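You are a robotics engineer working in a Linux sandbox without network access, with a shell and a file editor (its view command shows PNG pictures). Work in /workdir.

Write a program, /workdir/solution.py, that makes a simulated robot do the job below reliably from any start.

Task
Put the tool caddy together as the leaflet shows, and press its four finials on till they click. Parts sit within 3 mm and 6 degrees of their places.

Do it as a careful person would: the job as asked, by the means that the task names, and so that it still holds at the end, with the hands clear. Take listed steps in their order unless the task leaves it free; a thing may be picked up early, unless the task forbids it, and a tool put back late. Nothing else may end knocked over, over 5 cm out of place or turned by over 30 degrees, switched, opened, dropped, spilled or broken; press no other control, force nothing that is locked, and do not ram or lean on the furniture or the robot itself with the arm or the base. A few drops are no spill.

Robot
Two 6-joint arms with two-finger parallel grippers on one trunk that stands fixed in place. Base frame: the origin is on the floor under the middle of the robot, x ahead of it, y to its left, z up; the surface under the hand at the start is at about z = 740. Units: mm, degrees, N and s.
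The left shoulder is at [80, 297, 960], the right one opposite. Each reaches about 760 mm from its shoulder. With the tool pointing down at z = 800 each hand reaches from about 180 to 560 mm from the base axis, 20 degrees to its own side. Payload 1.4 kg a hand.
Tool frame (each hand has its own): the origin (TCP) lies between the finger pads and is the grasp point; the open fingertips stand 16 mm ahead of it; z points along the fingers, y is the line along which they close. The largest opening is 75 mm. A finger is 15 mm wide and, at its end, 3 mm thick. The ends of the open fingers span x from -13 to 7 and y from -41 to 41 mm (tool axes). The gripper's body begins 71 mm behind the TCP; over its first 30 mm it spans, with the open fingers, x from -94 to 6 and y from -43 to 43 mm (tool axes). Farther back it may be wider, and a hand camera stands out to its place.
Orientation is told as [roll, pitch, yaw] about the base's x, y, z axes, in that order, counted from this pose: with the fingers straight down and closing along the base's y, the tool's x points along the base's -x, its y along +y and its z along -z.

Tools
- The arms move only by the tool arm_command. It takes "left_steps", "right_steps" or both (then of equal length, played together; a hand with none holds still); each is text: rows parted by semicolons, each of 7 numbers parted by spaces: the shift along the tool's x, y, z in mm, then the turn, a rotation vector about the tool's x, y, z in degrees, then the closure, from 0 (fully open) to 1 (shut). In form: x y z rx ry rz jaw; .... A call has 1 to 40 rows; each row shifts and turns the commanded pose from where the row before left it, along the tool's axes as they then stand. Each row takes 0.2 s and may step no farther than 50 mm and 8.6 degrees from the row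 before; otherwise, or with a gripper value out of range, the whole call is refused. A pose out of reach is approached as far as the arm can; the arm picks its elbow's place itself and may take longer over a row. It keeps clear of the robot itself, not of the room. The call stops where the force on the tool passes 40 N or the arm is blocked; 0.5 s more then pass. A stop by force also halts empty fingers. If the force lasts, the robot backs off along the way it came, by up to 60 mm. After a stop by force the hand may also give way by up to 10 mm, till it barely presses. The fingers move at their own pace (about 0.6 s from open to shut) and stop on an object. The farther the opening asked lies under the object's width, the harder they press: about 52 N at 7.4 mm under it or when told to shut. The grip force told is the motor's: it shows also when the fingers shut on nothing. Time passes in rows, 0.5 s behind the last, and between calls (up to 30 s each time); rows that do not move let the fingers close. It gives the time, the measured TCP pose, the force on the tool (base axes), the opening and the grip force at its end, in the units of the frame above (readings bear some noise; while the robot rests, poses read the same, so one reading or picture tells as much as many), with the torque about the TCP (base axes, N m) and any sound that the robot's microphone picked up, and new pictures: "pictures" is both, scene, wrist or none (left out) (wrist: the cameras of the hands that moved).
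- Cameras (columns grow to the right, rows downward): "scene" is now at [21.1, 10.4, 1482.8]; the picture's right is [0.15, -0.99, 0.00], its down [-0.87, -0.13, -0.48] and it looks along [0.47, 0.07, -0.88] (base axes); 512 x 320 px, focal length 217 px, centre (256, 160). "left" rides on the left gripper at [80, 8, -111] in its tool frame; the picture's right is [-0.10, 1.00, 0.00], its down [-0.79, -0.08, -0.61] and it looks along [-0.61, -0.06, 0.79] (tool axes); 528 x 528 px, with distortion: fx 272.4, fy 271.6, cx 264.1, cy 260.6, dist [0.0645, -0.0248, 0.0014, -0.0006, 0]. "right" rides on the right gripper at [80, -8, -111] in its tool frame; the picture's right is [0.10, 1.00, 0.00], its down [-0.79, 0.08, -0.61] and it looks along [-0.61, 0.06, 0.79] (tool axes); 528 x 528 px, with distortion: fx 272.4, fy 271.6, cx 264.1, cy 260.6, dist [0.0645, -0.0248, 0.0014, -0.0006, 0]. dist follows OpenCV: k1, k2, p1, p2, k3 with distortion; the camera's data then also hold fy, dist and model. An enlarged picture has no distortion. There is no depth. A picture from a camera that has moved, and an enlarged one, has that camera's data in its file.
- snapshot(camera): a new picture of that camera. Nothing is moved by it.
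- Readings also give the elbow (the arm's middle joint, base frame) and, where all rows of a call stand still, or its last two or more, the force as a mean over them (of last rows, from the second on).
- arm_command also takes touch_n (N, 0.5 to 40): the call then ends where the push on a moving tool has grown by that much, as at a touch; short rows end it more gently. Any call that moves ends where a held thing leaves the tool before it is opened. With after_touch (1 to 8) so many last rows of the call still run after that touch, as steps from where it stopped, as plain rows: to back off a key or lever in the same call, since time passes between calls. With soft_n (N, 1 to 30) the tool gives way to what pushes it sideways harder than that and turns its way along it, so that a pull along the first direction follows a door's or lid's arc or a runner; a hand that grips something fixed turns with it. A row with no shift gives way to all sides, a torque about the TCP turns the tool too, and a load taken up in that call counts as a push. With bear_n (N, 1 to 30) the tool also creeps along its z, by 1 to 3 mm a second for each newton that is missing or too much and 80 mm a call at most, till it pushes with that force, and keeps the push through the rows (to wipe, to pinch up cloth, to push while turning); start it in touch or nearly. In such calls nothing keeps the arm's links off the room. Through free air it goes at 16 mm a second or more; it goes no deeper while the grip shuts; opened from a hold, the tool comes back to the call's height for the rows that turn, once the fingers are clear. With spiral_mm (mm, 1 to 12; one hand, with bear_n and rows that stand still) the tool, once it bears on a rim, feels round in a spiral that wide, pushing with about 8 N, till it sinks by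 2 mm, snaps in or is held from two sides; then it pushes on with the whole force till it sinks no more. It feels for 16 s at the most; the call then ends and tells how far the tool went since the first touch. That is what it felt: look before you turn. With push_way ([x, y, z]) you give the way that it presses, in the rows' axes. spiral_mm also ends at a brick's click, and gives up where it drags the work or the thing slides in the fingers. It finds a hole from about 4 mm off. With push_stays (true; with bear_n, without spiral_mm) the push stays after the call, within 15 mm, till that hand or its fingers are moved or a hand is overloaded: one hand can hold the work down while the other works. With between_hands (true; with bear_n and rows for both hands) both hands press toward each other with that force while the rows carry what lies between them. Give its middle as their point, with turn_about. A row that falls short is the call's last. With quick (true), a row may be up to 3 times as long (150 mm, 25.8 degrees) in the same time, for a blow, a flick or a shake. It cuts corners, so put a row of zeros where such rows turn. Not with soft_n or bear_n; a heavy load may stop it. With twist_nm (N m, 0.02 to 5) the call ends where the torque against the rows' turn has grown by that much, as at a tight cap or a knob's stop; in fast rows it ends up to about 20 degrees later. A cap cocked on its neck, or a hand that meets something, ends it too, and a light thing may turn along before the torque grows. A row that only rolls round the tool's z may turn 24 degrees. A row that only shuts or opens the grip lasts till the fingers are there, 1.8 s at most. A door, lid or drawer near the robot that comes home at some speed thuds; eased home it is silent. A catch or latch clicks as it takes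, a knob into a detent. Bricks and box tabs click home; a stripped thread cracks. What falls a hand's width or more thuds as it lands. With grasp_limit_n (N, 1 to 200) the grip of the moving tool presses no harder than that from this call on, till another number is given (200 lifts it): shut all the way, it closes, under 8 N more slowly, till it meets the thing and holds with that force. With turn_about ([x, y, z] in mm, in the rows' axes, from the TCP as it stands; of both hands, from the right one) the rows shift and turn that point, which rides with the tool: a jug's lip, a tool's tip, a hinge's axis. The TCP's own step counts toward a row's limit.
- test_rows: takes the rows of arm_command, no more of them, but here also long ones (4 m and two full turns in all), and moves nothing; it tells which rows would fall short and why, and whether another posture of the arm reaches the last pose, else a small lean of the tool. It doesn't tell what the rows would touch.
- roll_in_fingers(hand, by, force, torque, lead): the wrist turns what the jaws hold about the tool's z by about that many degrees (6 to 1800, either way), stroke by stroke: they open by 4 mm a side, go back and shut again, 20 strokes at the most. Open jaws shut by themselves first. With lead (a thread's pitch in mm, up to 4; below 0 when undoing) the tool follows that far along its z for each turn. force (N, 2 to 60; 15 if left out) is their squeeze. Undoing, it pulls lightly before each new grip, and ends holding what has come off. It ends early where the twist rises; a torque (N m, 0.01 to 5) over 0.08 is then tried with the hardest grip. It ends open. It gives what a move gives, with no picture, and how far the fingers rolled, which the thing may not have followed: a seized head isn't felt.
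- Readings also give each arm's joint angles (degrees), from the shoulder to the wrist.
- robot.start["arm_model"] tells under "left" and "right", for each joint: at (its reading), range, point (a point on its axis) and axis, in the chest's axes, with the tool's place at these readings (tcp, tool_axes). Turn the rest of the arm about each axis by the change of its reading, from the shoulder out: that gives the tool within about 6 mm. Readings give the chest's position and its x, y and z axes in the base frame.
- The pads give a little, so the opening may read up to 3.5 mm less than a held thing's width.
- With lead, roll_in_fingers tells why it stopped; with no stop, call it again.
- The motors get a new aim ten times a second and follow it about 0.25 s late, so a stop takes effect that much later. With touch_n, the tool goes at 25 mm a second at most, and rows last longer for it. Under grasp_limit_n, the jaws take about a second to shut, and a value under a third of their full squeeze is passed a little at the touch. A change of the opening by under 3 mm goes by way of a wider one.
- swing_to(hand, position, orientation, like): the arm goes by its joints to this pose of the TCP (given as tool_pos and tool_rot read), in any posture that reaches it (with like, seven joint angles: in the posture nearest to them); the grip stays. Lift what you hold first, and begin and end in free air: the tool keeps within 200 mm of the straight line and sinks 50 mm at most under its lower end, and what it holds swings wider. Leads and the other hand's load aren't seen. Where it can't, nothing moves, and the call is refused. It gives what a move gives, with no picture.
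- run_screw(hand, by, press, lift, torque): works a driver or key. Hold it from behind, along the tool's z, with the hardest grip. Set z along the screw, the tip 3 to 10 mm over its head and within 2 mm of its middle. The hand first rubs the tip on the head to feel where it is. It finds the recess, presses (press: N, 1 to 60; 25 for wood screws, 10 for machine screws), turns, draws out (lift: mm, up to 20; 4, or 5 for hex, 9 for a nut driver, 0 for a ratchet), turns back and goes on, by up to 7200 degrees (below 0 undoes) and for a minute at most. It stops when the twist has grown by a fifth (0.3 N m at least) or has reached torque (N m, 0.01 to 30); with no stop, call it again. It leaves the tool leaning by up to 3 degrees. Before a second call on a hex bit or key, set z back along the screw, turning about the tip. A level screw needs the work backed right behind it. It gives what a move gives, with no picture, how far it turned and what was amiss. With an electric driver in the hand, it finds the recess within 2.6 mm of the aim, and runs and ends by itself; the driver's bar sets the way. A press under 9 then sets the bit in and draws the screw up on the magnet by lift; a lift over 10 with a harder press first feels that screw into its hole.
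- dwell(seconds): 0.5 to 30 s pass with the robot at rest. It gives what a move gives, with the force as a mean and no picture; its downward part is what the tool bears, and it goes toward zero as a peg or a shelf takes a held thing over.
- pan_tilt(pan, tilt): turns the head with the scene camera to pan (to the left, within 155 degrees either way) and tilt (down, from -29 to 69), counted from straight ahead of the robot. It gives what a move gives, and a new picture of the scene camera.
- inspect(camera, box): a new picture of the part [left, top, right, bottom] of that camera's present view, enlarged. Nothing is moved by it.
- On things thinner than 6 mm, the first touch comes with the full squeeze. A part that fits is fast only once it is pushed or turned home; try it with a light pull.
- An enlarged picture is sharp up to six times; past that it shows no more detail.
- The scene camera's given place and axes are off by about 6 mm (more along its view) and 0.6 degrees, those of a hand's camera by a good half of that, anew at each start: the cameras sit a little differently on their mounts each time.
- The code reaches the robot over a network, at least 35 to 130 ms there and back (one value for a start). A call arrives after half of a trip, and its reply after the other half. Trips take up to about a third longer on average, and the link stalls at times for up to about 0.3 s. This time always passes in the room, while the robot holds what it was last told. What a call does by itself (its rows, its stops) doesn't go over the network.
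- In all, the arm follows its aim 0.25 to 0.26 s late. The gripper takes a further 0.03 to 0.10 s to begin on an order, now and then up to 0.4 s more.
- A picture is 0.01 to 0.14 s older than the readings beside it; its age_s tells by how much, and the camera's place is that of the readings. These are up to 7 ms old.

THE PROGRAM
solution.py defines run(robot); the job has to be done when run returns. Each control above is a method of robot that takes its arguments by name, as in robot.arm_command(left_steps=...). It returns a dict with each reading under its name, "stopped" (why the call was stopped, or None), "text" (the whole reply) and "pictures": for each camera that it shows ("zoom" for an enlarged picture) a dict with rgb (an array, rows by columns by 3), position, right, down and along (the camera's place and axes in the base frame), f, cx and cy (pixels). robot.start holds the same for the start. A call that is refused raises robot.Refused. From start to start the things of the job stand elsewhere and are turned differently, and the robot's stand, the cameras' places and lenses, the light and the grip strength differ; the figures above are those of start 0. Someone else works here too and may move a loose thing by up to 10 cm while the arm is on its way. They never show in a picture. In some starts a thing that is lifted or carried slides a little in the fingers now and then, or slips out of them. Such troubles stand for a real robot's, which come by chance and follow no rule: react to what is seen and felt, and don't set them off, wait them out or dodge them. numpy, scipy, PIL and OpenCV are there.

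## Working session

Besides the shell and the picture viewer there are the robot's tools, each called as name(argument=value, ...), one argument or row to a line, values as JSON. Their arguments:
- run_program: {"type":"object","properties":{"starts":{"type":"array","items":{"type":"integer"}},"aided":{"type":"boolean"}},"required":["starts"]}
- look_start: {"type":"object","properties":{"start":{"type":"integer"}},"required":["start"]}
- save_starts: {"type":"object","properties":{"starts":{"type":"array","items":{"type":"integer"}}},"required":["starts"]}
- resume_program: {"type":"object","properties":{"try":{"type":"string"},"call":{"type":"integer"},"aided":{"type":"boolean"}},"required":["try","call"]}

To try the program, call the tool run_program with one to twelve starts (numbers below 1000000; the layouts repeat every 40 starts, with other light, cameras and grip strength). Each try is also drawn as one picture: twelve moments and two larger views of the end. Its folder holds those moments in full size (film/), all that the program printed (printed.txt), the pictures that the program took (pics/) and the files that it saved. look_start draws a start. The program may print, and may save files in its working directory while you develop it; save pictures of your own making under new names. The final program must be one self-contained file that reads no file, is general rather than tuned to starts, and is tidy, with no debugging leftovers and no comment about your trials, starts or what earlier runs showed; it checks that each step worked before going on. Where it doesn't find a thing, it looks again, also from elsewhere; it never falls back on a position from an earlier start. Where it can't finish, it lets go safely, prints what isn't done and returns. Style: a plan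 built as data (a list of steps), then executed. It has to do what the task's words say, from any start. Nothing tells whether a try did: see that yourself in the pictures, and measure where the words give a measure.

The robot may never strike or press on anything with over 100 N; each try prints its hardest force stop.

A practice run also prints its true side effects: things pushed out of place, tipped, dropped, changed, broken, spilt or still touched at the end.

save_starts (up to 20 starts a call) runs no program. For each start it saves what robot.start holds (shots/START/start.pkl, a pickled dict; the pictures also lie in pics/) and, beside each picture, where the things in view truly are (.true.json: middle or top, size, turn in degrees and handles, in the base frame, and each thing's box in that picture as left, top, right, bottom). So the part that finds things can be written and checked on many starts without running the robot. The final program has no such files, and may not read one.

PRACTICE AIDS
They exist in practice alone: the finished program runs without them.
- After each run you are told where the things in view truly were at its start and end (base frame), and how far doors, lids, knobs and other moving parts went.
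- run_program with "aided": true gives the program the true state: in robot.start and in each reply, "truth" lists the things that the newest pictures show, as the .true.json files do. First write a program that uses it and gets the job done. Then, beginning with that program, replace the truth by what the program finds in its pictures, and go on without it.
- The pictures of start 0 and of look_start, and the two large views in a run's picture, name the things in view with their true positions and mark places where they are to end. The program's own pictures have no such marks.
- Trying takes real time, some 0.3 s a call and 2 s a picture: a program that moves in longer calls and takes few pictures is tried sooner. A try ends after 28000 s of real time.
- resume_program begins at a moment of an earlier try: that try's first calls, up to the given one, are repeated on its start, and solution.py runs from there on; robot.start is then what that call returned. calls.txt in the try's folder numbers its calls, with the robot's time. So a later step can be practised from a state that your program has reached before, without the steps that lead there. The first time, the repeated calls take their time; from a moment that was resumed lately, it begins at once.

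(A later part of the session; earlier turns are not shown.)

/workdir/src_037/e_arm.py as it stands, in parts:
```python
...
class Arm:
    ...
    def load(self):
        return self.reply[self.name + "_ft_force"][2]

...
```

```bash
cd /workdir && cat src/k_hands.py src/z_run.py
```

```text
# ----------------------------------------------------------------------------
# Taking, carrying and fitting
# ----------------------------------------------------------------------------

HOVER = 7.0
PECKS = [(0, 0), (0, 0), (0, 0), (1, 0), (-1, 0), (0, 1), (0, -1), (0, 0)]
SIDESTEPS, TILTS = (0, 0, 1.3, -1.3, 2.3, -2.3), (0, 3, -3)
SEATING_N, SNAPPING_N = (10,), (14, 22, 28, 33, 37)
LOOKOUTS = [(275, 120, -90), (275, 290, 90), (430, 150, 0), (430, 400, 0)]
OUTPOSTS = np.array(list(itertools.product((160, 200, 240, 280), (480, 440, 400, 360), (1030, 1080, 1130), (40, 60, 80))))


def go(bench, arm, posture, gap=None):
    gap = arm.gap if gap is None else gap
    arm.follow(choose_route(bench, arm, posture, gap), gap, rest=2)


def watching(bench, arm, *works, point=None):
    """A posture out at the side, clear of the other hand's work, from which a hand overlooks a point or the base."""
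    side, point = SIDE[arm.name], carry(bench.base.frame(), (0, 0, 55)) if point is None else point
    tools = np.array([arm.aimed(np.array([x, side * y, z]), -side * yaw, point) for x, y, z, yaw in OUTPOSTS])
    rooms = np.min([arm.room(tools)] + [(norm(tools[:, :2, 3] - work[:2, 3], axis=1) - 170) / 4 for work in works], axis=0)
    best = np.argmax(np.minimum(rooms, 6) + OUTPOSTS @ (0, 0.015, -0.015, -0.005))
    return arm.near(tools[best]) if rooms[best] > 0 and not bench.on(arm) else HANDS_UP


def park(bench, arm, posture):
    if np.abs(posture - arm.q).max() > 9:
        go(bench, arm, posture, None if bench.on(arm) else WIDEST)


def travel(bench, arm, tool, gap=None):
    """Takes a hand to or near a pose; the other one keeps out of its way, and watches where it can."""
    other = bench.other(arm)
    park(bench, other, watching(bench, other, arm.frame(), tool))
    go(bench, arm, arm.near(tool), gap)
    park(bench, other, watching(bench, other, tool))


def look_at(bench, arm, body):
    """Finds a stand, a part with its stand, or a loose part with the hand's camera."""
    looks, stand = {arm.camera: [arm.picture()]}, body.holder or body
    if body.holder is bench.base:
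        looks = bench.see_base(arm, looks[arm.camera], carry(body.frame(), body.shape.middle), wide=False)
    elif stand in bench.stands and not bench.see_stand(looks, stand):
        raise Trouble(f"the {stand.name} is not where it was")
    if body not in bench.stands:
        bench.see_part(looks, body)


def above(body, tool):
    """How far a tool has to rise for its fingertips to be level with a body's top."""
    return carry(body.frame(), body.shape.corners)[:, 2].max() - carry(tool, (0, 0, 16))[2]


def take_hold(bench, hold):
    """Brings the fingers round a thing and shuts them."""
    arm, body, grip = hold.arm, hold.body, hold.grip
    rise = above(body, hold.tool()) + 11
    bench.snags.add((arm, body, grip, hold.way))
    if body.holder in bench.arms:
        go(bench, arm, arm.near(hold.above(rise + 30)), grip.gap)
    else:
        travel(bench, arm, hold.above(rise + 40), grip.gap)
    look_at(bench, arm, body)
    if clearance([hold.hand()], bench.solids(body, body.holder)) < -7:
        raise Trouble(f"there is no room for the hand at the {body.name}")
    side = 1
    for peck in SIDESTEPS:
        aside = shift(y=side * peck)
        for _ in range(3):
            arm.settle(hold.above(rise) @ aside)
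            look_at(bench, arm, body)
            off = carry(inv(hold.above(rise) @ aside) @ arm.frame(), (0, 0, 16)) - (0, 0, 16)
            say('pre-grasp', side * peck, off)
            if abs(off[1]) < np.clip((grip.gap - grip.width) / 4, 1.1, 2.5) and norm(off) < 5:
                break
        if abs(off[1]) > 3 or norm(off) > 7:
            continue
        short = arm.sink_to(hold.tool() @ aside)
        say('down', (inv(hold.tool()) @ arm.frame())[:3, 3], turn_of(inv(hold.tool()) @ arm.frame()))
        if short < 3 or lowest(arm.solid()) < TABLE_Z + 1:
            break
        side = side if peck else -np.sign(off[1])
        arm.glide(hold.above(rise), 8)
    else:
        raise Trouble(f"the fingers did not get round the {body.name}")
    if short < 3:
        arm.ease()
    arm.grip(0)
    say('opening', arm.opening)
    if not -4.5 < arm.opening - grip.width < 2:
        raise Trouble(f"the fingers did not shut on the {body.name}")
    bench.snags.remove((arm, body, grip, hold.way))


def release(arm, body, grip):
    """Opens the fingers, at first by a little round a divider, which tips easily, and draws them off upward."""
    arm.ease()
    if body.kind is DIVIDER:
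        arm.grip(grip.width + 4)
    arm.grip(grip.gap)
    arm.rise(above(body, arm.frame()) + 28, 10)
    arm.take_aim()


def check_held(arm, part):
    if arm.opening < part.hold.grip.width - 4.5:
        raise Trouble(f"the {part.name} has slipped out")


def lift_out(bench, arm, part, stand, first):
    """Lifts a gripped part by way of a first pose. A board that leans in its slot jams and takes the rack along,
    so it is righted first; if the rack has not stayed, it is set back and lifted at another tilt."""
    kind, frame, gripped = part.kind, part.frame(), arm.frame()
    lean = np.degrees(np.arcsin(frame[2, 1])) if stand else 0
    for tilt in TILTS:
        righting = frame @ spin(x=tilt - lean) @ inv(frame)
        if tilt or abs(lean) > 2:
            arm.glide(righting @ gripped, 5)
        arm.glide(righting @ first, 5)
        arm.rise((max(kind.lift, kind.entry + 20) if stand in (None, bench.base) else kind.lift) - 20)
        check_held(arm, part)
        say('lifted', tilt, lean, arm.reply[arm.name + '_ft_torque'])
        if stand is not bench.panel_rack or bench.see_stand({arm.camera: [arm.picture()]}, stand):
            return
    raise Trouble(f"the {stand.name} has not stayed in its place")


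def pick(bench, hold):
    """Takes a part from where it stands or lies, or from the other hand."""
    arm, part = hold.arm, hold.body
    take_hold(bench, hold)
    off = inv(hold.tool()) @ arm.frame()
    tool = hold.grip.ways[hold.way][0] @ pose(off[:3, 3] * (1, 0, 1), turn(turn_of(off) * (0, 1, 0)))
    first = hold.above(20) @ inv(hold.tool()) @ arm.frame()
    giver, given, part.hold, part.taken_from = part.holder, part.hold, hold, part.frame()
    part.put(arm, inv(tool), [0] * 6, tool[:3, 3])
    part.loosen(bench.in_fingers(part, 1.2, 0.35))
    if giver in bench.arms:
        giver.grip(given.grip.gap)
        giver.glide(giver.frame() @ shift(z=-50), 6)
        check_held(arm, part)
    else:
        lift_out(bench, arm, part, giver, first)


def insert(bench, arm, part, seat):
    """Lowers a held part into its seat; where it meets an edge, lifts it, looks and tries again."""
    kind = part.kind

    def tool(height, aside=(0, 0)):
        return bench.target(kind, seat) @ shift(*aside, height) @ inv(part.local())

    def feet():
        return carry(inv(bench.target(kind, seat)) @ part.frame(), kind.feet) - kind.feet

    def look(close):
        check_held(arm, part)
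        points = carry(part.frame(), kind.feet)
        nearest = points[norm(points - arm.camera.frame()[:3, 3], axis=1).argmin()]
        views = [arm.picture()] + ([arm.close_up(nearest, 200)] if close else [])
        looks = bench.see_base(arm, views, points.mean(0), wide=not close)
        bench.see_held(looks, part)
        for guide in bench.guides(kind, seat):
            bench.see(looks, guide, [(0.1, 0.1, 0, 0.05, 0.05, 0.3)], 0.5, 0.45)
        say('feet', len(looks), feet().ravel(), 'held', bench.belief[part])

    def lined_up(aside):
        return np.abs(feet()[:, :2] - aside).max() < 1.3 and feet()[:, 2].min() > kind.entry + HOVER - 4

    def line_up(aside):
        for _ in range(3):
            for _ in range(2):
                arm.settle(tool(kind.entry + HOVER, aside))
                say('settled', aside, feet().ravel())
                if lined_up(aside) or feet()[:, 2].mean() > kind.entry + HOVER + 5:
                    break
            look(close=True)
            if lined_up(aside):
                break
        return np.abs(feet()[:, :2] - aside).max() < 3

    def lower(aside):
        for step, height in enumerate((*np.arange(kind.entry - 10, 2, -12), -7)):
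            before = feet()[:, 2].max()
            arm.glide(tool(height, aside), 3.5 if step < 2 else 6)
            say('lower', float(height), feet().ravel(), arm.load())
            check_held(arm, part)
            if height > 15 and (step == 1 or arm.load() > TOUCH_N):
                look(close=True)
            sinking = step > 1 and arm.load() < TOUCH_N and feet()[:, 2].max() < before - 4
            if feet()[:, 2].max() > height + 8 and not sinking:
                break
        return kind is FINIAL or feet()[:, 2].max() < min(kind.entry - 4, 45)

    def press():
        with contextlib.suppress(Trouble):
            for force in SNAPPING_N if kind is FINIAL else SEATING_N:
                entered = feet()[:, 2].mean() < kind.entry and norm(feet()[0, :2]) < 4.5
                if not arm.clicked and (force < 15 or entered):
                    arm.push(force, carry(part.frame(), np.mean(kind.feet, axis=0)))
                    say('pushed', feet().ravel(), arm.opening)
        arm.ease()
        say('eased', feet().ravel())
        return arm.clicked or feet()[:, 2].mean() < 3.5

    travel(bench, arm, tool(kind.entry + 45))
    look(close=False)
    arm.clicked = False
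    for aside in PECKS:
        if line_up(aside) and lower(aside) and press():
            return
        say('MISS', kind.name)
        arm.rise(kind.entry + HOVER + 5 - feet()[:, 2].min(), 6)
        if arm.adrift:
            arm.take_aim()
        look(close=True)
    raise Trouble(f"the {part.name} does not go in")


def let_go(bench, arm, part, seat):
    """Lets go of a part in its seat and, unless it has clicked, looks whether it sits there."""
    kind, seat = part.kind, inv(bench.base.frame()) @ bench.target(part.kind, seat)
    part.put(bench.base, seat, (0.5, 0.5, 0.3, 0.6, 0.6, 0 if kind is FINIAL else 1.2))
    part.fitted = kind is FINIAL and arm.clicked
    release(arm, part, kind.grip)
    if not part.fitted:
        look_at(bench, arm, part)
        say('slack', bench.belief[part])
        part.fitted = bench.sits_right(part)


def set_down(bench, arm, part, keep_off=()):
    """Sets a held part on a free place of the table; a finial that is let go there at a slant rights itself."""
    spot = choose_spot(bench, arm, part, list(keep_off))
    travel(bench, arm, shift(z=35) @ spot @ inv(part.local()))
    check_held(arm, part)
    bench.see_held({arm.camera: [arm.picture()]}, part)
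    arm.settle(shift(z=10) @ spot @ inv(part.local()))
    arm.glide(shift(z=-6) @ spot @ inv(part.local()), 4)
    part.put(None, shift(*part.frame()[:2, 3], TABLE_Z) if part.kind is FINIAL else spot, on_table(3, 0))
    release(arm, part, part.hold.grip)
    if part.kind is FINIAL:
        look_at(bench, arm, part)


def search_finials(bench, wanted):
    """Looks with the hands' cameras into the places that are hidden from the head."""
    for (x, y, yaw), arm in itertools.product(LOOKOUTS, bench.arms):
        if len(bench.waiting(FINIAL)) < wanted:
            travel(bench, arm, tool_pose((x, y * SIDE[arm.name], 960), (0, 0, yaw * SIDE[arm.name])))
            bench.find_finials(arm)


def move_aside(bench, part, keep_off=()):
    hold = loose_hold(bench, part)
    if hold:
        pick(bench, hold)
        set_down(bench, hold.arm, part, keep_off)
    return hold is not None


def bring_out(bench, finial):
    """Moves a finial into the open, first sliding away a stand that keeps the hands off it."""
    way_made = choose_way_made(bench, finial)
    if way_made:
        slide(bench, *way_made)
    return move_aside(bench, finial)


def slide(bench, stand, goal):
    """Slides a stand over the table, after moving the loose parts that are in its way."""
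    motion = goal @ inv(stand.frame())
    for part in in_the_way(bench, swept(bench, stand, motion)):
        move_aside(bench, part, swept(bench, stand, motion))
    hold = hold_for(bench, stand, motion)
    if hold is None:
        raise Trouble(f"the {stand.name} cannot be slid")
    say('SLIDE', stand.name, stand.frame()[:2, 3], '->', goal[:2, 3], yaw_of(motion), hold.arm.name, hold.body.name, hold.score)
    arm = hold.arm
    take_hold(bench, hold)
    start, tool = stand.frame(), inv(stand.frame()) @ arm.frame()
    bench.homes.setdefault(stand, start)
    length = norm((goal - start)[:3, 3]) + 1.5 * abs(yaw_of(goal @ inv(start)))
    arm.haul(lambda share: blend(start, goal, share) @ tool, length)
    now = arm.frame() @ inv(tool)
    stand.put(None, flat(*now[:2, 3], bench.stands[stand], yaw_of(now)), on_table(3, 2))
    release(arm, hold.body, hold.grip)
    look_at(bench, arm, stand)
    say('slid', (inv(goal) @ stand.frame())[:3, 3], yaw_of(inv(goal) @ stand.frame()))
# ----------------------------------------------------------------------------
# The steps of the job
# ----------------------------------------------------------------------------

def clear_hands(bench, _=None):
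    """Lifts the hands off whatever they are at, and holds them up out of the way."""
    for part in bench.held():
        if part.holder.opening < part.hold.grip.width - 4.5:
            bench.lose(part)
    arms = sorted(bench.arms, key=lambda arm: len(bench.on(arm)))
    for arm in arms:
        if bench.table is None:
            arm.follow(arm.route(HANDS_UP))
        elif arm.frame()[2, 3] < 940 or abs(arm.frame()[1, 3]) < 220:
            with contextlib.suppress(Trouble):
                arm.ease()
            if not bench.on(arm) and arm.gap == 0:
                arm.grip(arm.opening + 8)
            with contextlib.suppress(Trouble):
                arm.glide(shift(x=max(215 - arm.frame()[0, 3], 0), z=20) @ arm.frame(), 5)
            arm.rise(max(925 - arm.frame()[2, 3], 60))
            arm.take_aim()
    for arm in arms:
        park(bench, arm, HANDS_UP)


def take_stock(bench, _=None):
    """Finds everything anew."""
    clear_hands(bench)
    bench.survey()
    for body in bench.bodies(): body.holder is None and say(body.name, body.frame()[:3, 3], yaw_of(body.frame()))
    for part in bench.held():
        if part.kind is FINIAL:
            set_down(bench, part.holder, part)
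    for part in bench.fallen():
        part.last_seen = part.frame()
    find_missing(bench)


def empty_hands(bench, _=None):
    for part in bench.held():
        set_down(bench, part.holder, part)


def gather_finials(bench, _):
    """Finds all finials, and brings those close under the robot into the open while nothing tall stands near."""
    search_finials(bench, len(FINIAL.seats))
    for finial in bench.waiting(FINIAL):
        if finial.frame()[0, 3] < 215:
            bring_out(bench, finial)


def fit_one(bench, kind):
    """Fits a part of a kind, first sliding the base or its rack where the hands would not reach."""
    if kind is FINIAL:
        search_finials(bench, 1)
    if not bench.waiting(kind):
        raise Trouble(f"a {kind.name} is not to be seen")
    for stand in dict.fromkeys([bench.base] + [part.holder for part in bench.waiting(kind)]):
        motion = choose_slide(bench, stand, kind) if stand in bench.stands else None
        if motion is not None:
            slide(bench, stand, motion @ stand.frame())
    hold, seat = choose_job(bench, bench.waiting(kind))
    awkward = hold.score < 4 or kind.grip.costs[hold.way] > 4
    if kind is FINIAL and awkward and bring_out(bench, hold.body):
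        hold, seat = choose_job(bench, bench.waiting(kind))
    arm, part = hold.arm, hold.body
    say('JOB', kind.name, hold.score, arm.name, part.frame()[:3, 3], kind.grip.ways[hold.way][0][:3, 3], 'lean', np.degrees(np.arccos(-kind.grip.ways[hold.way][0][2, 2])), seat[:3, 3])
    if hold.score < -9:
        empty_hands(bench)
        raise Trouble(f"a {kind.name} or its seat is out of reach")
    if part.holder is not arm:
        pick(bench, hold)
    insert(bench, arm, part, seat)
    let_go(bench, arm, part, seat)
    if not part.fitted:
        raise Trouble(f"the {kind.name} does not sit right")


def fit_all(bench, kind):
    """Fits the parts of a kind one by one, after putting right what has fallen or come loose."""
    bench.shaken |= kind is HANDLE
    while bench.free_seats(kind):
        recover(bench)
        fit_one(bench, next(filter(bench.free_seats, KINDS)))


def put_back(bench, _):
    """Slides the racks that were moved back to where they stood."""
    for rack, home in list(bench.homes.items()):
        def astray():
            return norm((rack.frame() - home)[:3, 3]) > 22 or abs(yaw_of(inv(home) @ rack.frame())) > 12

        if rack is not bench.base and astray():
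            slide(bench, rack, home)
            if astray():
                raise Trouble(f"the {rack.name} is not back in its place")


@dataclasses.dataclass
class Step:
    name: str
    action: object
    subject: object = None
    tries: int = 5
    vital: bool = True


PLAN = [Step("find the parts", take_stock),
        Step("gather the finials", gather_finials, tries=3, vital=False),
        Step("stand the four posts in the base", fit_all, POST),
        Step("set the two dividers into their slots", fit_all, DIVIDER),
        Step("slide the two long panels between the posts", fit_all, LONG_PANEL),
        Step("slide the two short panels between the posts", fit_all, SHORT_PANEL),
        Step("set the handle board into the dividers", fit_all, HANDLE),
        Step("press the four finials on", fit_all, FINIAL),
        Step("put the racks back", put_back),
        Step("take the hands away", clear_hands)]
GIVING_UP = [Step("set down what is held", empty_hands, tries=2), Step("put the racks back", put_back, tries=2),
             Step("take the hands away", clear_hands, tries=2)]


def carry_out(bench, step):
    """Does a step; after trouble it takes stock and tries again, till all its tries have fitted nothing."""
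    troubles = []
    while troubles.count(sum(part.fitted for part in bench.parts)) < step.tries:
        try:
            if bench.troubled and step.action is not take_stock:
                take_stock(bench)
            bench.troubled = False
            step.action(bench, step.subject)
            return True
        except (Trouble, bench.robot.Refused, ValueError, IndexError, RuntimeError) as trouble:
            print(f"Trouble in the step '{step.name}': {trouble}.")
            say('TROUBLE', trouble, '' if isinstance(trouble, Trouble) else traceback.format_exc())
            bench.troubled = bench.shaken = True
            troubles.append(sum(part.fitted for part in bench.parts))
    return False


def run(robot):
    bench = Bench(robot)
    for k, step in enumerate(PLAN):
        if not carry_out(bench, step) and step.vital:
            print("Not done:", "; ".join(later.name for later in PLAN[k:]))
            for last in GIVING_UP:
                bench.troubled = False
                carry_out(bench, last)
            return
    print("The caddy is put together.")
```

```bash
cd /workdir && cat src/l_fallen.py; cat /tmp/q10.py; cat /tmp/x1.py /tmp/x6.py; cat build.sh
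```

```text
# ----------------------------------------------------------------------------
# Parts that have fallen: finding them, and getting them back into a hand
# ----------------------------------------------------------------------------

VOXEL, VOXELS = 5.0, np.array([72, 72, 42])
ATTITUDES = [spin(z=yaw) @ spin(x=tilt) @ spin(y=end) for yaw in range(0, 360, 12) for tilt in range(0, 91, 15)
             for end in (QUARTERS if tilt else range(0, 181, 10))]
ON_ITS_SIDE = [spin(z=yaw) @ shift(z=11.2) @ spin(y=99) @ shift(z=-12.5) for yaw in range(0, 360, 45)]


def look_round(bench, point, reach):
    """Enlarged views round a point from the head and from each free hand, with their bearings taken from a stand."""
    stand = min(bench.stands, key=lambda stand: norm(stand.frame()[:3, 3] - point) - 100 * (stand is bench.base))
    for arm in bench.arms:
        park(bench, arm, HANDS_UP)
    looks = {bench.head: [bench.head_picture(bench.overview, point + box(-reach, reach, -reach, reach, 0, 0))]}
    for arm in [arm for arm in bench.arms if not bench.on(arm)]:
        park(bench, arm, watching(bench, arm, point=point))
        bench.see_stand({arm.camera: [arm.picture()]}, stand)
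        looks[arm.camera] = [arm.close_up(point, int(2 * reach * arm.lens.f[0] / norm(arm.camera.frame()[:3, 3] - point)))]
    bench.see_stand(looks, stand)
    for camera, (view,) in looks.items():
        view.frame = camera.frame()
    return looks


def strange_edges(bench, view, part, points):
    """For eight directions, how much edge that nothing known accounts for shows at each point, in per cent."""
    solids, eye = [body.solid() for body in bench.arms + bench.bodies(part)], view.frame[:3, 3]
    view.disregard(solids)
    pixels = view.pixels(points)
    behind = view.on_level(pixels, TABLE_Z)
    seen = view.inside(pixels) & (bench.on_top(behind) > 10) & ~hidden(eye, behind, bench.walls, 10)
    seen[seen] = ~np.concatenate([hidden(eye, some, solids, -2) for some in np.array_split(points[seen], 20)])
    at = np.clip(np.round(pixels), 0, view.size - 1).astype(int)
    return np.where(seen, 100 * view.strength(9)[:, at[:, 1], at[:, 0]] - 30, -5).astype(np.int16)


def scan(bench, views, part, point):
    """The rough poses round a point that best explain the strange edges, and in which the part rests on something."""
    shape, pad = part.shape, int(part.shape.radius / VOXEL) + 2
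    grid = np.r_[point[:2] - VOXEL * VOXELS[:2] / 2, TABLE_Z] + VOXEL * np.indices(VOXELS).reshape(3, -1).T
    volumes = [np.pad(strange_edges(bench, view, part, grid).reshape(8, *VOXELS), [(0, 0)] + [(pad, pad)] * 3,
                      constant_values=-60) for view in views]
    found = []
    for attitude in ATTITUDES:
        frame, total = shift(*point) @ attitude @ shift(*-shape.middle), np.zeros(VOXELS, np.int16)
        for view, volume in zip(views, volumes):
            points, normals = edge_samples(view, [(shape, frame)], [])
            keep = np.linspace(0, len(points) - 1, 30 * bool(len(points))).astype(int)
            for (x, y, z), k in zip(np.round((points[keep] - point) / VOXEL).astype(int) + pad, directions(normals[keep])):
                total += volume[k, x:x + VOXELS[0], y:y + VOXELS[1], z:z + VOXELS[2]]
        found.append((total.max(), shift(*grid[total.argmax()] - point) @ frame))
    frames, bounds = [], []
    for _, frame in sorted(found, key=lambda pair: -pair[0])[:200]:
        bound = np.percentile(carry(frame, shape.corners), (0, 100), axis=0)
        if (len(frames) < 6 and all(np.abs(bound - other).max() > 14 for other in bounds)
                and min(bound[0, 2] - TABLE_Z, clearance([(shape, frame)], bench.solids(part))) < 8):
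            frames.append(frame)
            bounds.append(bound)
    return frames


def look_alikes(part):
    """The turns about its middle after which a part looks much the same."""
    middle = shift(*part.shape.middle)
    flips, yaws = [0] if part.kind is FINIAL else [0, 180], QUARTERS if part.kind is POST else [0]
    return [middle @ spin(y=flip) @ spin(z=yaw) @ inv(middle) for flip in flips for yaw in yaws]


def place_at_best(bench, looks, part, frames, doubt, least):
    """Leaves a part loose at the pose that fits best near any of these; tells if one fits, else all stays as it was."""
    old, saved = (part.holder, part.seat, part.pivot), bench.belief.save()
    for needed in (least - 0.12, least):
        part.put(None, np.eye(4), [0] * 6, part.shape.middle)
        seats = [frame @ other for frame in frames for other in look_alikes(part)]
        if not bench.see(looks, part, [doubt], 1, needed, seats=seats, head_start=0):
            part.holder, part.seat, part.pivot = old
            bench.belief.restore(saved)
            return False
        frames = [part.frame()]
    return True


def find_finial(bench, finial):
    """Finds out whether a finial has landed on a post, or else where on the table, and which way up."""
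    if not bench.known(finial):
        looks = look_round(bench, carry(bench.base.frame(), (0, 0, 70)), 130)
        seats = [bench.target(FINIAL, seat) @ shift(z=2) for seat in bench.free_seats(FINIAL)]
        if place_at_best(bench, looks, finial, seats, (1, 1, 3, 3, 3, 0), 0.55):
            return True
        search_finials(bench, len(bench.free_seats(FINIAL)))
    if not bench.known(finial):
        return False
    spot = shift(*carry(finial.frame(), finial.shape.middle)[:2], TABLE_Z)
    frames = [spot] + [spot @ side for side in ON_ITS_SIDE]
    return place_at_best(bench, look_round(bench, spot[:3, 3], 70), finial, frames, on_table(6, 20), 0.45)


def find_fallen(bench, part):
    """Searches for a post or a board round the place where it was last seen, and then to either side."""
    likely = [part.last_seen, part.taken_from] + [bench.base.frame() @ seat for seat in bench.free_seats(part.kind)]
    for aside in (0, 150, -150):
        point = np.r_[carry(part.last_seen, part.shape.middle)[:2] + (0, aside), TABLE_Z + 40]
        looks = look_round(bench, point, 175)
        rough = scan(bench, [view for view, in looks.values()], part, point)
        if place_at_best(bench, looks, part, rough + likely, (4, 4, 4, 5, 5, 5), 0.57):
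            return True
    return False


def find_missing(bench):
    for part in bench.parts:
        if part.last_seen is not None:
            part.fitted = False
            if (find_finial if part.kind is FINIAL else find_fallen)(bench, part) or bench.known(part):
                say('FOUND', part.name, carry(part.frame(), part.shape.middle), part.frame()[:3, 2])
                part.last_seen = None
            elif part.kind is not FINIAL:
                raise Trouble(f"a fallen {part.name} is not to be seen")


def take_up(bench, part):
    """Takes a fallen part: straight into the grip for fitting if it still stands, else by a makeshift one."""
    hold, _ = choose_job(bench, [part])
    if hold.score < 0:
        way_made = choose_way_made(bench, part)
        if way_made:
            slide(bench, *way_made)
            bench.lose(part)
            find_missing(bench)
        hold = loose_hold(bench, part)
    if hold is None:
        raise Trouble(f"the fallen {part.name} is out of reach")
    say('TAKE UP', part.name, hold.score, hold.arm.name, hold.grip is part.kind.grip, hold.way, hold.tool()[:3, 3], hold.tool()[:3, 2])
    pick(bench, hold)


def regrip(bench, part):
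    """From a makeshift grip: hands a post or a board over to the other hand, and stands a finial upright."""
    giver = part.holder
    if part.kind is FINIAL:
        set_down(bench, giver, part)
        if not find_finial(bench, part) or part in bench.fallen():
            raise Trouble("the finial does not stand up")
    else:
        bench.see_held({giver.camera: [giver.picture()]}, part)
        offer, hold = choose_hand_over(bench, part)
        say('HAND OVER', hold.score, hold.way, offer[:3, 3], offer[:3, 2], giver.joints(offer))
        travel(bench, giver, offer)
        check_held(giver, part)
        bench.see_held({giver.camera: [giver.picture()]}, part)
        pick(bench, hold)


def check_dividers(bench):
    """A knock leaves a divider leaning in its slot; it then has to be set anew."""
    dividers = [part for part in bench.on(bench.base) if part.kind is DIVIDER and part.fitted]
    if dividers and bench.free_seats(HANDLE):
        looks = look_round(bench, carry(bench.base.frame(), (0, 0, 40)), 130)
        for part in dividers:
            bench.see_part(looks, part)
            part.fitted = bench.sits_right(part)
            say('divider', part.fitted, part.local()[:3, 3], tilt_of(part.local()))
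    bench.shaken = False


def recover(bench):
    if not bench.held() and bench.fallen():
        take_up(bench, bench.fallen()[0])
    for part in bench.held():
        if part.hold.grip is part.kind.makeshift:
            regrip(bench, part)
    if bench.shaken:
        check_dividers(bench)
import sys; sys.path.insert(0,'/workdir/dev')
from lib import *
class R: pass
r=R(); r.start=pickle.load(open('/workdir/shots/0/start.pkl','rb')); r.Refused=Exception
b=Bench(r); arm=b.arms[1]; arm.sides=(-600,600)
for lean in (30,40,45,48,50,52,55):
    row=[]
    for d in range(630,740,10):
        fr=flat(60+d*np.cos(.3),-300+d*np.sin(.3),740,np.degrees(.3)); t=fr@by_tips(2,lean)
        q=inverse('right',inv(arm.footing())@t)
        row.append(f"{d}:{float(joint_room(q)):.0f}/{float(arm.room(shift(z=35)@t)):.0f}")
    print(lean,'cam z',(carry(t,HAND_POINTS)[:,2]-740)[[16,17,18,19,24,25]].min().round(1),round(lowest((make_hand(46,True),t))-740,1),*row)
for d in (640,660,670,680,690):
  for lean in (40,48):
    fr=flat(60+d*np.cos(.3),-300+d*np.sin(.3),740,np.degrees(.3)); print(d,lean,inverse('right',fr@by_tips(2,lean)))
PLAN = PLAN[:2]
MOST_CALLS = 220
MOST_STOCKS, MOST_CALLS = 6, 950
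#!/bin/bash
# build.sh final | dev | <experiment file>
cd /workdir
join() { for f in "$@"; do cat $f; echo; echo; done; }
case $1 in
 final) join src/[a-z]_*.py | grep -v -E '(^ *| and |: )say\(' | sed -e :a -e '/^\n*$/{$d;N;ba' -e '}' > solution.py;;
 dev) join src/[a-z]_*.py dev/spy.py > solution.py;;
 *) join src/[a-z]_*.py $1 dev/spy.py > solution.py;;
esac
python -m py_compile solution.py && wc -l solution.py
```

```bash
cd /workdir && cat src/e_arm.py; ls runs | tail -14; ls shots/23
```

```text
# ----------------------------------------------------------------------------
# One arm: soft joints with friction, and readings that are somewhat off
# ----------------------------------------------------------------------------

FRICTION = np.array([0.45, 1.6, 1.1, 0.9, 0.8, 0.8])
STIFFNESS = np.array([1.4, 1.4, 1.4, 0.175, 0.175, 0.175])
JOINT_DOUBT = np.array([0.5, 0.3, 0.3, 2.6, 1.8, 2.4])
SAG = np.array([[0, 0, 0, 0], [0.24, 0.15, -0.05, 0], [0, 0.56, -0.17, 0],
                [0, 0, -0.39, 0], [0, 0, 0, -0.18], [0, 0, 0, 0]])
PLAY = np.array([0.15, 0.12, 0.12, 0.13, 0.14, 0.14])
ROW_MM, ROW_DEG, MOST_ROWS = 48.0, 8.3, 40
MOST_STRAIN, TOUCH_N = 25.0, 4.5
CLEAR_VIEW = np.array([-0.34, 0.0, 0.94])
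WIDEST = 75.0
HAND_POINTS = np.array(box(-94, 6, -50, 50, -101, -64) + box(-90, 0, -45, 45, -220, -220)
                       + box(103, 103, -24, 24, -135, -120)
                       + [(x, side * y, z) for side in (1, -1) for x, y, z in (
                           (6, 31, 16), (6, 31, -24), (-33, 31, -13), (-50, 41, -28), (-66, 51, -44),
                           (80, 24, -105), (92, 24, -105), (50, 0, -70), (25, 0, -35))])


class Trouble(Exception):
    """A step did not go as meant."""


class Arm:
    """Joint angles here are the motors' (`q` as read, `aim` as commanded); tool poses are true ones."""

    def __init__(self, robot, belief, name):
        self.robot, self.belief, self.name = robot, belief, name
        self.q = self.aim = inverse(name, self.read_pose(robot.start))
        self.lags, self.way = np.array([FRICTION, -FRICTION]), np.ones(6)
        self.gap, self.clicked, self.adrift, self.sides = WIDEST, False, False, (-400.0, 400.0)
        belief.start((name, "offset"), JOINT_DOUBT)
        belief.start((name, "play"), PLAY)
        belief.start((name, "foot"), (1.2, 1.4, 1.2, 0.18, 0.3), (1.5, 0.0, -1.0, 0.0, -0.78))
        usual = inverse(name, tool_pose((400, 300 * SIDE[name], 850)))
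        self.levers = np.array([(forward(name, usual + unit) - forward(name, usual - unit))[:3, 3] / 2
                                for unit in np.eye(6)])
        self.camera, self.lens = Body(belief, name), View(robot.start["pictures"][name])
        start = self.read_pose(robot.start)
        seat = pose((80.4, 7.9 * SIDE[name], -110.9), (inv(start) @ self.lens.frame)[:3, :3])
        self.camera.put(self, seat, (3, 3, 3.5, 0.35, 0.35, 0.35))
        self.picture_bias = (self.lens.frame - start @ seat)[:3, 3]
        self.take(robot.start)

    def read_pose(self, reply):
        return tool_pose(reply[self.name + "_tool_pos"], reply[self.name + "_tool_rot"])

    def keys(self):
        return [(self.name, key) for key in ("offset", "play", "foot")]

    def error(self, q):
        """How far the joints truly stand from their readings: fixed offsets, play, and sag under their weight."""
        sines = np.sin(np.radians([q[1], q[1] + q[2] - 14, q[1] + q[2] + q[3] - 180, q[4] - 90]))
        return self.belief[self.name, "offset"] + self.belief[self.name, "play"] + SAG @ sines

    def footing(self):
        """How the whole arm is shifted and leans; at its usual place the offsets turn the tool but hardly move it."""
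        foot, shoulder = self.belief[self.name, "foot"], np.array([60.0, 300 * SIDE[self.name], 960.0])
        axes = turn((*foot[3:], 0))
        return pose(foot[:3] - self.belief[self.name, "offset"] @ self.levers + shoulder - axes @ shoulder, axes)

    def frame(self, q=None):
        q = self.q if q is None else q
        return self.footing() @ forward(self.name, q + self.error(q))

    def solid(self, whole=False):
        return make_hand(round(self.opening), whole), self.frame()

    def joints(self, tool, longest=2000.0):
        true = inverse(self.name, inv(self.footing()) @ tool, longest)
        return true - self.error(true - self.error(true))

    def near(self, tool):
        """The joint angles of an easy posture at or near a pose."""
        return np.clip(self.joints(tool, 500.0), JOINT_LOW + 3, JOINT_HIGH - 3)

    def space(self, x, y, z):
        """How far points are from the robot's plate, the arms' feet and any wall beside the table; below it, none."""
        plate, feet = np.maximum(x - 167, np.abs(z - 830) - 34), np.hypot(x - 60, np.abs(y) - 300) - 70
        return np.min([plate, feet, y - self.sides[0], self.sides[1] - y, 12 * (z - TABLE_Z + 3)], axis=0)

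    def room(self, tools):
        """How easily poses are reached, in degrees: within the joints' limits, and with space round the hand."""
        q = inverse(self.name, inv(self.footing()) @ tools) - self.belief[self.name, "offset"]
        points = tools[..., :3, :3] @ HAND_POINTS.T + tools[..., :3, 3:]
        return np.minimum(joint_room(q), self.space(*np.moveaxis(points, -2, 0)).min(-1) / 2)

    def moved_to(self, q):
        keep = np.exp(-np.abs(q - self.q) / 4.0)
        self.belief.loosen((self.name, "play"), np.hypot(PLAY * np.sqrt(1 - keep ** 2), 0.02), keep)
        self.q = q

    def take(self, reply):
        self.reply, self.opening = reply, reply[self.name + "_opening"]
        self.clicked |= any(sound in str(reply.get("heard")) for sound in ("snap", "click"))
        self.moved_to(inverse(self.name, self.read_pose(reply)))

    def load(self):
        return self.reply[self.name + "_ft_force"][2]

    def picture(self):
        return self.taken(View(self.robot.snapshot(camera=self.name)["pictures"][self.name]))

    def close_up(self, point, size):
        """An enlarged picture of so many pixels of the hand's view around a point."""
        self.lens.frame = self.camera.frame()
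        corner = np.clip(self.lens.pixels(point) - size / 2, 0, self.lens.size - size).astype(int)
        reply = self.robot.inspect(camera=self.name, box=np.r_[corner, corner + size].tolist())
        return self.taken(View(reply["pictures"]["zoom"]))

    def taken(self, view):
        self.moved_to(inverse(self.name, shift(*-self.picture_bias) @ view.frame @ inv(self.camera.seat)))
        return view

    def aimed(self, eye, yaw, point):
        """The tool pose with its camera at the eye, leaning till that sees a point well clear of the fingers."""
        axes = turn((0, 0, yaw)) @ DOWN
        axis = np.cross(axes @ CLEAR_VIEW, (point - eye) / norm(point - eye))
        axes = turn(np.degrees(np.arcsin(norm(axis))) * axis / norm(axis)) @ axes
        return pose(eye - axes @ self.camera.seat[:3, 3], axes)

    def send(self, aims, gap=None, **options):
        """Commands one row for each set of joint angles (more where a step is too long)."""
        self.gap = self.gap if gap is None else gap
        jaw, rows = np.clip(1 - self.gap / WIDEST, 0, 1), []
        for aim in np.clip(aims, JOINT_LOW - (0, 0, 4, 0, 0, 0) + 0.2, JOINT_HIGH - 0.2):
            step = inv(forward(self.name, self.aim)) @ forward(self.name, aim)
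            pieces = int(1.1 * max(norm(step[:3, 3]) / ROW_MM, norm(turn_of(step)) / ROW_DEG)) + 1
            path = [forward(self.name, q) for q in np.linspace(self.aim, aim, pieces + 1)]
            rows += [[*step[:3, 3], *turn_of(step), jaw] for step in map(np.matmul, map(inv, path), path[1:])]
            self.aim = aim
        for k in range(0, len(rows), MOST_ROWS):
            text = ";".join(" ".join(f"{value:.4f}" for value in row) for row in rows[k:k + MOST_ROWS])
            self.take(self.robot.arm_command(**{self.name + "_steps": text}, **options))
            if self.reply["stopped"]:
                self.aim, self.adrift = self.q, True
                raise Trouble(f"the {self.name} arm was stopped ({self.reply['stopped']})")
            if any("out of reach" in key for key in self.reply):
                short = norm((forward(self.name, self.aim) - forward(self.name, self.q))[:3, 3])
                say('SHORT', short, [value for key, value in self.reply.items() if "out of reach" in key])
                self.take_aim()
                if short > 20:
                    raise Trouble(f"the {self.name} arm fell short by {short:.0f} mm")
                return

    def take_aim(self):
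        """In free air: sets the command, which drifts and which a stop changes, to where the hand stands."""
        place = np.round(forward(self.name, self.q)[:3, 3], 1)
        angles = np.round(Rotation.from_matrix(forward(self.name, self.q)[:3, :3] @ DOWN).as_euler("xyz", degrees=True), 2)
        self.aim, self.adrift = self.q, False
        with contextlib.suppress(self.robot.Refused):
            self.take(self.robot.swing_to(hand=self.name, position=place.tolist(), orientation=angles.tolist()))
            self.aim = inverse(self.name, tool_pose(place, angles))

    def follow(self, path, gap=None, rest=1, free=True):
        """Goes through joint angles, each aim leading by as much as the joint lags when it turns that way."""
        aims = []
        start = farthest = turned_at = self.q
        for q in path:
            back = (q - farthest) * self.way < -0.08
            self.way, turned_at = np.where(back, -self.way, self.way), np.where(back, farthest, turned_at)
            farthest = self.way * np.maximum(q * self.way, farthest * self.way)
            aims.append(q + np.where(self.way > 0, *self.lags))
        self.send(aims + aims[-1:] * rest, gap)
        if free:
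            error = np.clip(path[-1] - self.q, -0.9, 0.9)
            driven = (np.abs(path[-1] - turned_at) > 0.2) & ((error * self.way > 0) | (np.abs(self.q - start) > 0.06))
            self.lags += 0.55 * error * driven * [self.way > 0, self.way < 0]

    def route(self, *stops):
        """Joint angles, row by row, from where the arm stands through these, easing in and out."""
        stops, sizes = [self.q, *stops], [0.0]
        for a, b in zip(stops, stops[1:]):
            step = inv(forward(self.name, a)) @ forward(self.name, b)
            sizes.append(sizes[-1] + max(norm(step[:3, 3]) / 28, norm(turn_of(step)) / 5.2, np.abs(b - a).max() / 5, 1))
        marks = sizes[-1] * (1 - np.cos(np.linspace(0, np.pi, int(sizes[-1]) + 4))) / 2
        return np.array([np.interp(marks, sizes, joint) for joint in np.transpose(stops)]).T

    def line(self, start, end, step):
        """Joint angles along a straight line of the tool, slowing down at its end."""
        count = int(max(norm(end[:3, 3] - start[:3, 3]) / step, norm(turn_of(inv(start) @ end)) / 3)) + 1
        shares = np.r_[np.arange(count), count - 0.5, count - 0.15, count] / count
        return [self.joints(blend(start, end, share)) for share in shares]

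    def glide(self, tool, step):
        self.follow(self.line(self.frame(), tool, step), free=False)

    def sink_to(self, tool):
        """Glides down to a pose, and on where friction alone leaves it short; tells how far above it the tool ends."""
        extra = np.zeros(6)
        for _ in range(3):
            self.follow([q + extra for q in self.line(self.frame(), tool, 7)], free=False)
            short = self.frame()[2, 3] - tool[2, 3]
            if not 2 < short < 12 or self.load() > TOUCH_N:
                break
            extra += 0.8 * (self.joints(tool) - self.q)
        return short

    def settle(self, tool):
        """Comes down to a nearby pose with every joint turning one way, so that friction acts the same each time."""
        goal = self.joints(tool)
        run = self.joints(shift(z=-4) @ tool) - self.joints(shift(z=4) @ tool)
        run += np.where(run > -0.02, 0.35, -0.35)
        count = int(norm(self.frame(goal - run)[:3, 3] - self.frame()[:3, 3]) / 12) + 2
        self.follow(np.linspace(self.q, goal - run, count + 1)[1:])
        self.follow([goal - share * run for share in (1, 0.75, 0.5, 0.3, 0.15, 0.05, 0)])

    def rise(self, height, step=12.0):
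        """Goes straight up, or as nearly so as the arm reaches, starting slowly."""
        start, height = self.frame(), max(height, 0.0)
        tools = [shift(z=z) @ start for z in np.unique(np.minimum(np.r_[0, 3, 7:height + step:step], height))]
        self.follow([np.clip(self.joints(tool, 510.0), JOINT_LOW + 0.5, JOINT_HIGH - 0.5) for tool in tools], free=False)

    def haul(self, tool_at, length):
        """Drags a load along a way (a pose for each share of it), leading by as much more as the load needs."""
        marks = np.unique(np.minimum(np.r_[0, 8, 16, 26, 40:length + 25:25], length)) / length
        extra = np.zeros(6)
        for a, b in zip(marks, np.r_[marks[1:], 1]):
            self.follow([self.joints(tool_at(share)) + extra for share in np.linspace(a, b, 5)[1:]], rest=0, free=False)
            say('haul', b, self.joints(tool_at(b)) - self.q, (self.frame() - tool_at(b))[:3, 3], self.opening, self.reply[self.name + '_ft_force'])
            extra += 0.7 * (self.joints(tool_at(b)) - self.q)
            if self.opening < 1:
                raise Trouble("the load has slipped from the fingers")

    def push(self, force, point, rows=5):
        """Bears straight down at a point that rides with the tool."""
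        tip = carry(inv(self.frame()), point)
        levers = np.degrees([carry(self.frame(self.q + 0.01 * unit), tip)[2] - point[2] for unit in np.eye(6)]) / 10
        force = min(force, MOST_STRAIN / np.abs(levers / STIFFNESS).max())
        aim = self.q + self.lags.mean(0) - force * levers / STIFFNESS
        self.send(list(np.linspace(self.aim, aim, rows + 1)[1:]) + [aim])
        say('push', force, self.aim - self.q, self.reply[self.name + '_ft_force'], self.reply[self.name + '_ft_torque'], [k + ':' + str(v) for k, v in self.reply.items() if not k.startswith(('left', 'right', 'chest', 'head', 'truth', 'text', 'pictures', 'stopped'))])

    def ease(self):
        """Takes the strain off the joints."""
        self.send(list(np.linspace(self.aim, self.q + self.lags.mean(0), 4)[1:]))

    def grip(self, gap):
        self.send([self.aim], gap)
036_start76
036_start79
037_start20
037_start21
037_start22
037_start23
037_start24
037_start25
037_start26
037_start27
037_start28
037_start29
037_start30
037_start31
pics
start.pkl
```

```bash
cd /workdir && ls shots/23/pics; python - <<'E'
import json,glob,numpy as np
d=json.load(open(sorted(glob.glob('shots/23/pics/*scene*.true.json'))[0]))
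print(json.dumps(d)[:2500])
E
tail -60 runs/037_start23/calls.txt | cut -c1-200; cat runs/037_start23/printed.txt
```

```text
000_left.json
000_left.png
000_left.true.json
000_right.json
000_right.png
000_right.true.json
000_scene.json
000_scene.png
000_scene.true.json
{"time_s": 0.0, "things": [{"name": "caddy base", "centre": [456.0, 90.0, 748.0], "size": [204.0, 144.0, 16.0], "yaw": -36.0, "tilt": 0, "foot_top_z": [740.0, 756.0], "box": [209, 133, 280, 196]}, {"name": "grooved post", "centre": [532.0, -119.0, 793.0], "size": [22.0, 22.0, 95.0], "yaw": -100.0, "tilt": 0, "foot_top_z": [746.0, 841.0], "box": [303, 132, 314, 150]}, {"name": "grooved post", "centre": [522.0, -176.0, 793.0], "size": [22.0, 22.0, 95.0], "yaw": 170.0, "tilt": 0, "foot_top_z": [746.0, 841.0], "box": [320, 136, 332, 154]}, {"name": "grooved post", "centre": [512.0, -234.0, 793.0], "size": [22.0, 22.0, 95.0], "yaw": -10.0, "tilt": 0, "foot_top_z": [746.0, 841.0], "box": [336, 140, 350, 158]}, {"name": "grooved post", "centre": [502.0, -291.0, 793.0], "size": [22.0, 22.0, 95.0], "yaw": -100.0, "tilt": 0, "foot_top_z": [746.0, 841.0], "box": [353, 144, 368, 162]}, {"name": "cross divider", "centre": [281.0, 322.0, 777.0], "size": [99.0, 6.0, 62.0], "yaw": -77.0, "tilt": 0, "foot_top_z": [746.0, 808.0], "box": [141, 193, 181, 206]}, {"name": "short panel", "centre": [363.0, 341.0, 781.0], "size": [95.0, 6.0, 70.0], "yaw": -77.0, "tilt": 0, "foot_top_z": [746.0, 816.0], "box": [144, 168, 181, 182]}, {"name": "long panel", "centre": [444.0, 359.0, 781.0], "size": [155.0, 6.0, 70.0], "yaw": -77.0, "tilt": 0, "foot_top_z": [746.0, 816.0], "box": [137, 146, 180, 160]}, {"name": "cross divider", "centre": [322.0, 331.0, 777.0], "size": [99.0, 6.0, 62.0], "yaw": -77.0, "tilt": 0, "foot_top_z": [746.0, 808.0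], "box": [143, 181, 181, 194]}, {"name": "short panel", "centre": [404.0, 350.0, 781.0], "size": [95.0, 6.0, 70.0], "yaw": -77.0, "tilt": 0, "foot_top_z": [746.0, 816.0], "box": [145, 156, 178, 170]}, {"name": "long panel", "centre": [485.0, 369.0, 781.0], "size": [155.0, 6.0, 70.0], "yaw": -77.0, "tilt": 0, "foot_top_z": [746.0, 816.0], "box": [139, 135, 176, 148]}, {"name": "handle board", "centre": [526.0, 378.0, 807.0], "size": [158.0, 6.0, 122.0], "yaw": -77.0, "tilt": 0, "foot_top_z": [746.0, 868.0], "box": [140, 115, 183, 138]}, {"name": "turned finial", "centre": [368.0, -217.0, 753.0], "size": [26.0, 26.0, 25.0], "yaw": -143.0, "tilt": 0, "foot_top_z": [740.0, 765.0], "box": [332, 190, 341, 199]}, {"name": "turned finial", "centre": [382.0, -117.0, 753.0], "size": [26.0, 26.0, 25.0], "yaw": -114.0, "tilt": 0, "foot_top_z": [740.0, 765.0], "box": [301, 183, 309, 192]}, {"name": "turned finial", "centre": [314.0, -152.0, 753.0], "size": [26.0, 
598 976.4 s arm_command
599 978.6 s arm_command
600 980.1 s arm_command
601 982.3 s arm_command
602 982.4 s snapshot
603 982.6 s inspect
604 983.4 s inspect
605 985.6 s arm_command
606 987.9 s arm_command
607 988.0 s snapshot
608 988.2 s inspect
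609 988.7 s inspect
610 992.7 s arm_command
611 994.0 s arm_command
612 995.2 s arm_command
613 996.6 s arm_command
614 998.9 s arm_command
615 999.7 s swing_to
616 1004.3 s arm_command
617 1009.4 s arm_command
618 1009.5 s snapshot
619 1011.6 s arm_command
620 1013.9 s arm_command
621 1014.0 s snapshot
622 1016.8 s arm_command
623 1017.9 s arm_command
624 1019.2 s arm_command
625 1021.6 s arm_command
626 1025.6 s arm_command
627 1026.4 s swing_to
628 1032.3 s arm_command
629 1037.3 s arm_command
630 1037.4 s inspect
631 1037.6 s inspect
632 1037.7 s inspect
633 1037.9 s inspect
634 1038.7 s inspect
635 1039.7 s inspect
636 1040.5 s inspect
637 1040.9 s inspect
638 1041.1 s inspect
639 1041.2 s inspect
640 1041.3 s inspect
641 1042.1 s inspect
642 1043.1 s inspect
643 1044.0 s inspect
644 1044.4 s inspect
645 1044.5 s inspect
646 1044.6 s inspect
647 1044.8 s inspect
648 1045.5 s inspect
649 1046.5 s inspect
650 1047.4 s inspect
651 1047.8 s inspect
652 1048.0 s inspect
653 1048.1 s inspect
654 1048.2 s inspect
655 1049.0 s inspect
656 1050.0 s inspect
657 1050.9 s inspect
Trouble in the step 'press the four finials on': the right arm was stopped (stopped in row 3 (right hand): the force on the tool passed its limit at 40 N (the readings are from after the stop); the commanded pose is now the measured one).
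Trouble in the step 'press the four finials on': a finial or its seat is out of reach.
Trouble in the step 'press the four finials on': a finial or its seat is out of reach.
Trouble in the step 'press the four finials on': a finial or its seat is out of reach.
Trouble in the step 'press the four finials on': a finial or its seat is out of reach.
Not done: press the four finials on; put the racks back; take the hands away
```

```bash
cd /workdir && python - <<'E'
import json,glob,numpy as np
rows=[]
for s in range(40):
    seen={}
    other={}
    for f in glob.glob(f'shots/{s}/pics/*.true.json'):
        for t in json.load(open(f))['things']:
            if 'finial' in t['name']: seen[tuple(t['centre'][:2])]=1
            elif t['name'] not in ('grooved post','cross divider','short panel','long panel','handle board'): other[t['name']]=(t.get('centre'),t.get('size'),t.get('yaw'))
    for p in seen:
        d=min(np.hypot(p[0]-60,p[1]-300),np.hypot(p[0]-60,p[1]+300))
        rows.append((round(d),s,p,len(seen),other))
for r in sorted(rows,key=lambda r:-r[0])[:14]: print(r[:4])
for r in sorted(rows,key=lambda r:-r[0])[:3]: print(r)
E
sed -n 520,600p runs/037_start23/calls.txt | cut -c1-150 | tr '\n' ';'; ls runs/037_start23; ls runs/037_start23/pics | tail -150 | tr '\n' ' '
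```

```text
(669, 31, (680.0, -50.0), 4)
(664, 25, (724.0, -290.0), 4)
(663, 23, (696.0, -112.0), 4)
(643, 36, (689.0, -165.0), 4)
(633, 8, (645.0, -59.0), 4)
(628, 39, (672.0, -159.0), 3)
(623, 2, (663.0, -145.0), 3)
(611, 16, (593.0, -2.0), 4)
(592, 22, (629.0, -137.0), 4)
(591, 10, (624.0, -125.0), 4)
(588, 11, (648.0, -297.0), 4)
(582, 22, (639.0, -238.0), 4)
(577, 24, (630.0, -392.0), 4)
(575, 29, (618.0, -161.0), 4)
(669, 31, (680.0, -50.0), 4, {'caddy base': ([484.0, 61.0, 748.0], [204.0, 144.0, 16.0], -105.0)})
(664, 25, (724.0, -290.0), 4, {'caddy base': ([486.0, 204.0, 748.0], [204.0, 144.0, 16.0], 169.0)})
(663, 23, (696.0, -112.0), 4, {'caddy base': ([456.0, 90.0, 748.0], [204.0, 144.0, 16.0], -36.0)})
520 839.4 s arm_command;521 841.0 s arm_command;522 843.4 s arm_command;523 845.0 s arm_command;524 850.7 s arm_command;525 855.0 s arm_command;526 855.1 s snapshot;527 855.6 s snapshot;528 856.0 s inspect;529 858.2 s arm_command;530 860.7 s arm_command;531 860.8 s snapshot;532 860.9 s inspect;533 861.6 s inspect;534 864.0 s arm_command;535 866.2 s arm_command;536 867.7 s arm_command;537 869.9 s arm_command;538 870.1 s snapshot;539 870.2 s inspect;540 870.9 s inspect;541 874.8 s arm_command;542 876.0 s arm_command;543 877.2 s arm_command;544 878.3 s arm_command;545 880.7 s arm_command;546 881.6 s swing_to;547 889.3 s arm_command;548 893.6 s arm_command;549 893.8 s snapshot;550 895.8 s arm_command;551 898.0 s arm_command;552 898.1 s snapshot;553 900.6 s arm_command;554 901.9 s arm_command;555 903.0 s arm_command;556 905.4 s arm_command;557 907.1 s arm_command;558 913.8 s arm_command;559 913.9 s snapshot;560 914.3 s snapshot;561 914.7 s inspect;562 917.0 s arm_command;563 919.3 s arm_command;564 920.5 s arm_command;565 922.8 s arm_command;566 922.9 s snapshot;567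 923.1 s inspect;568 923.6 s inspect;569 926.1 s arm_command;570 928.3 s arm_command;571 928.5 s snapshot;572 928.6 s inspect;573 929.1 s inspect;574 932.9 s arm_command;575 934.1 s arm_command;576 935.4 s arm_command;577 936.4 s arm_command;578 939.0 s arm_command;579 939.9 s swing_to;580 944.9 s arm_command;581 951.6 s arm_command;582 951.8 s snapshot;583 953.6 s arm_command;584 955.9 s arm_command;585 956.0 s snapshot;586 957.5 s arm_command;587 959.8 s arm_command;588 959.9 s snapshot;589 962.5 s arm_command;590 963.7 s arm_command;591 964.9 s arm_command;592 967.4 s arm_command;593 969.0 s arm_command;594 972.8 s arm_command;595 972.9 s snapshot;596 973.5 s snapshot;597 973.9 s inspect;598 976.4 s arm_command;599 978.6 s arm_command;600 980.1 s arm_command;calls.txt
film
film.png
pics
printed.txt
solution.py
536_left.json 536_left.png 537_right.json 537_right.png 538_zoom.json 538_zoom.png 542_left.json 542_left.png 543_zoom.json 543_zoom.png 544_zoom.json 544_zoom.png 547_left.json 547_left.png 548_zoom.json 548_zoom.png 549_zoom.json 549_zoom.png 560_left.json 560_left.png 561_zoom.json 561_zoom.png 564_left.json 564_left.png 568_left.json 568_left.png 577_left.json 577_left.png 578_right.json 578_right.png 579_zoom.json 579_zoom.png 582_left.json 582_left.png 583_zoom.json 583_zoom.png 584_zoom.json 584_zoom.png 589_left.json 589_left.png 590_zoom.json 590_zoom.png 591_zoom.json 591_zoom.png 601_right.json 601_right.png 604_right.json 604_right.png 611_right.json 611_right.png 612_left.json 612_left.png 613_zoom.json 613_zoom.png 618_right.json 618_right.png 619_zoom.json 619_zoom.png 620_zoom.json 620_zoom.png 624_right.json 624_right.png 625_zoom.json 625_zoom.png 626_zoom.json 626_zoom.png 635_left.json 635_left.png 638_left.json 638_left.png 641_left.json 641_left.png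 648_left.json 648_left.png 649_right.json 649_right.png 650_zoom.json 650_zoom.png 656_left.json 656_left.png 657_zoom.json 657_zoom.png 658_zoom.json 658_zoom.png 661_left.json 661_left.png 662_zoom.json 662_zoom.png 663_zoom.json 663_zoom.png 672_right.json 672_right.png 675_right.json 675_right.png 685_zoom.json 685_zoom.png 686_zoom.json 686_zoom.png 687_zoom.json 687_zoom.png 688_zoom.json 688_zoom.png 689_zoom.json 689_zoom.png 690_zoom.json 690_zoom.png 691_zoom.json 691_zoom.png 692_zoom.json 692_zoom.png 693_zoom.json 693_zoom.png 694_zoom.json 694_zoom.png 695_zoom.json 695_zoom.png 696_zoom.json 696_zoom.png 697_zoom.json 697_zoom.png 698_zoom.json 698_zoom.png 699_zoom.json 699_zoom.png 700_zoom.json 700_zoom.png 701_zoom.json 701_zoom.png 702_zoom.json 702_zoom.png 703_zoom.json 703_zoom.png 704_zoom.json 704_zoom.png 705_zoom.json 705_zoom.png 706_zoom.json 706_zoom.png 707_zoom.json 707_zoom.png 708_zoom.json 708_zoom.png 709_zoom.json 709_zoom.png 710_zoom.json 710_zoom.png 711_zoom.json 711_zoom.png 712_zoom.json 712_zoom.png 
```

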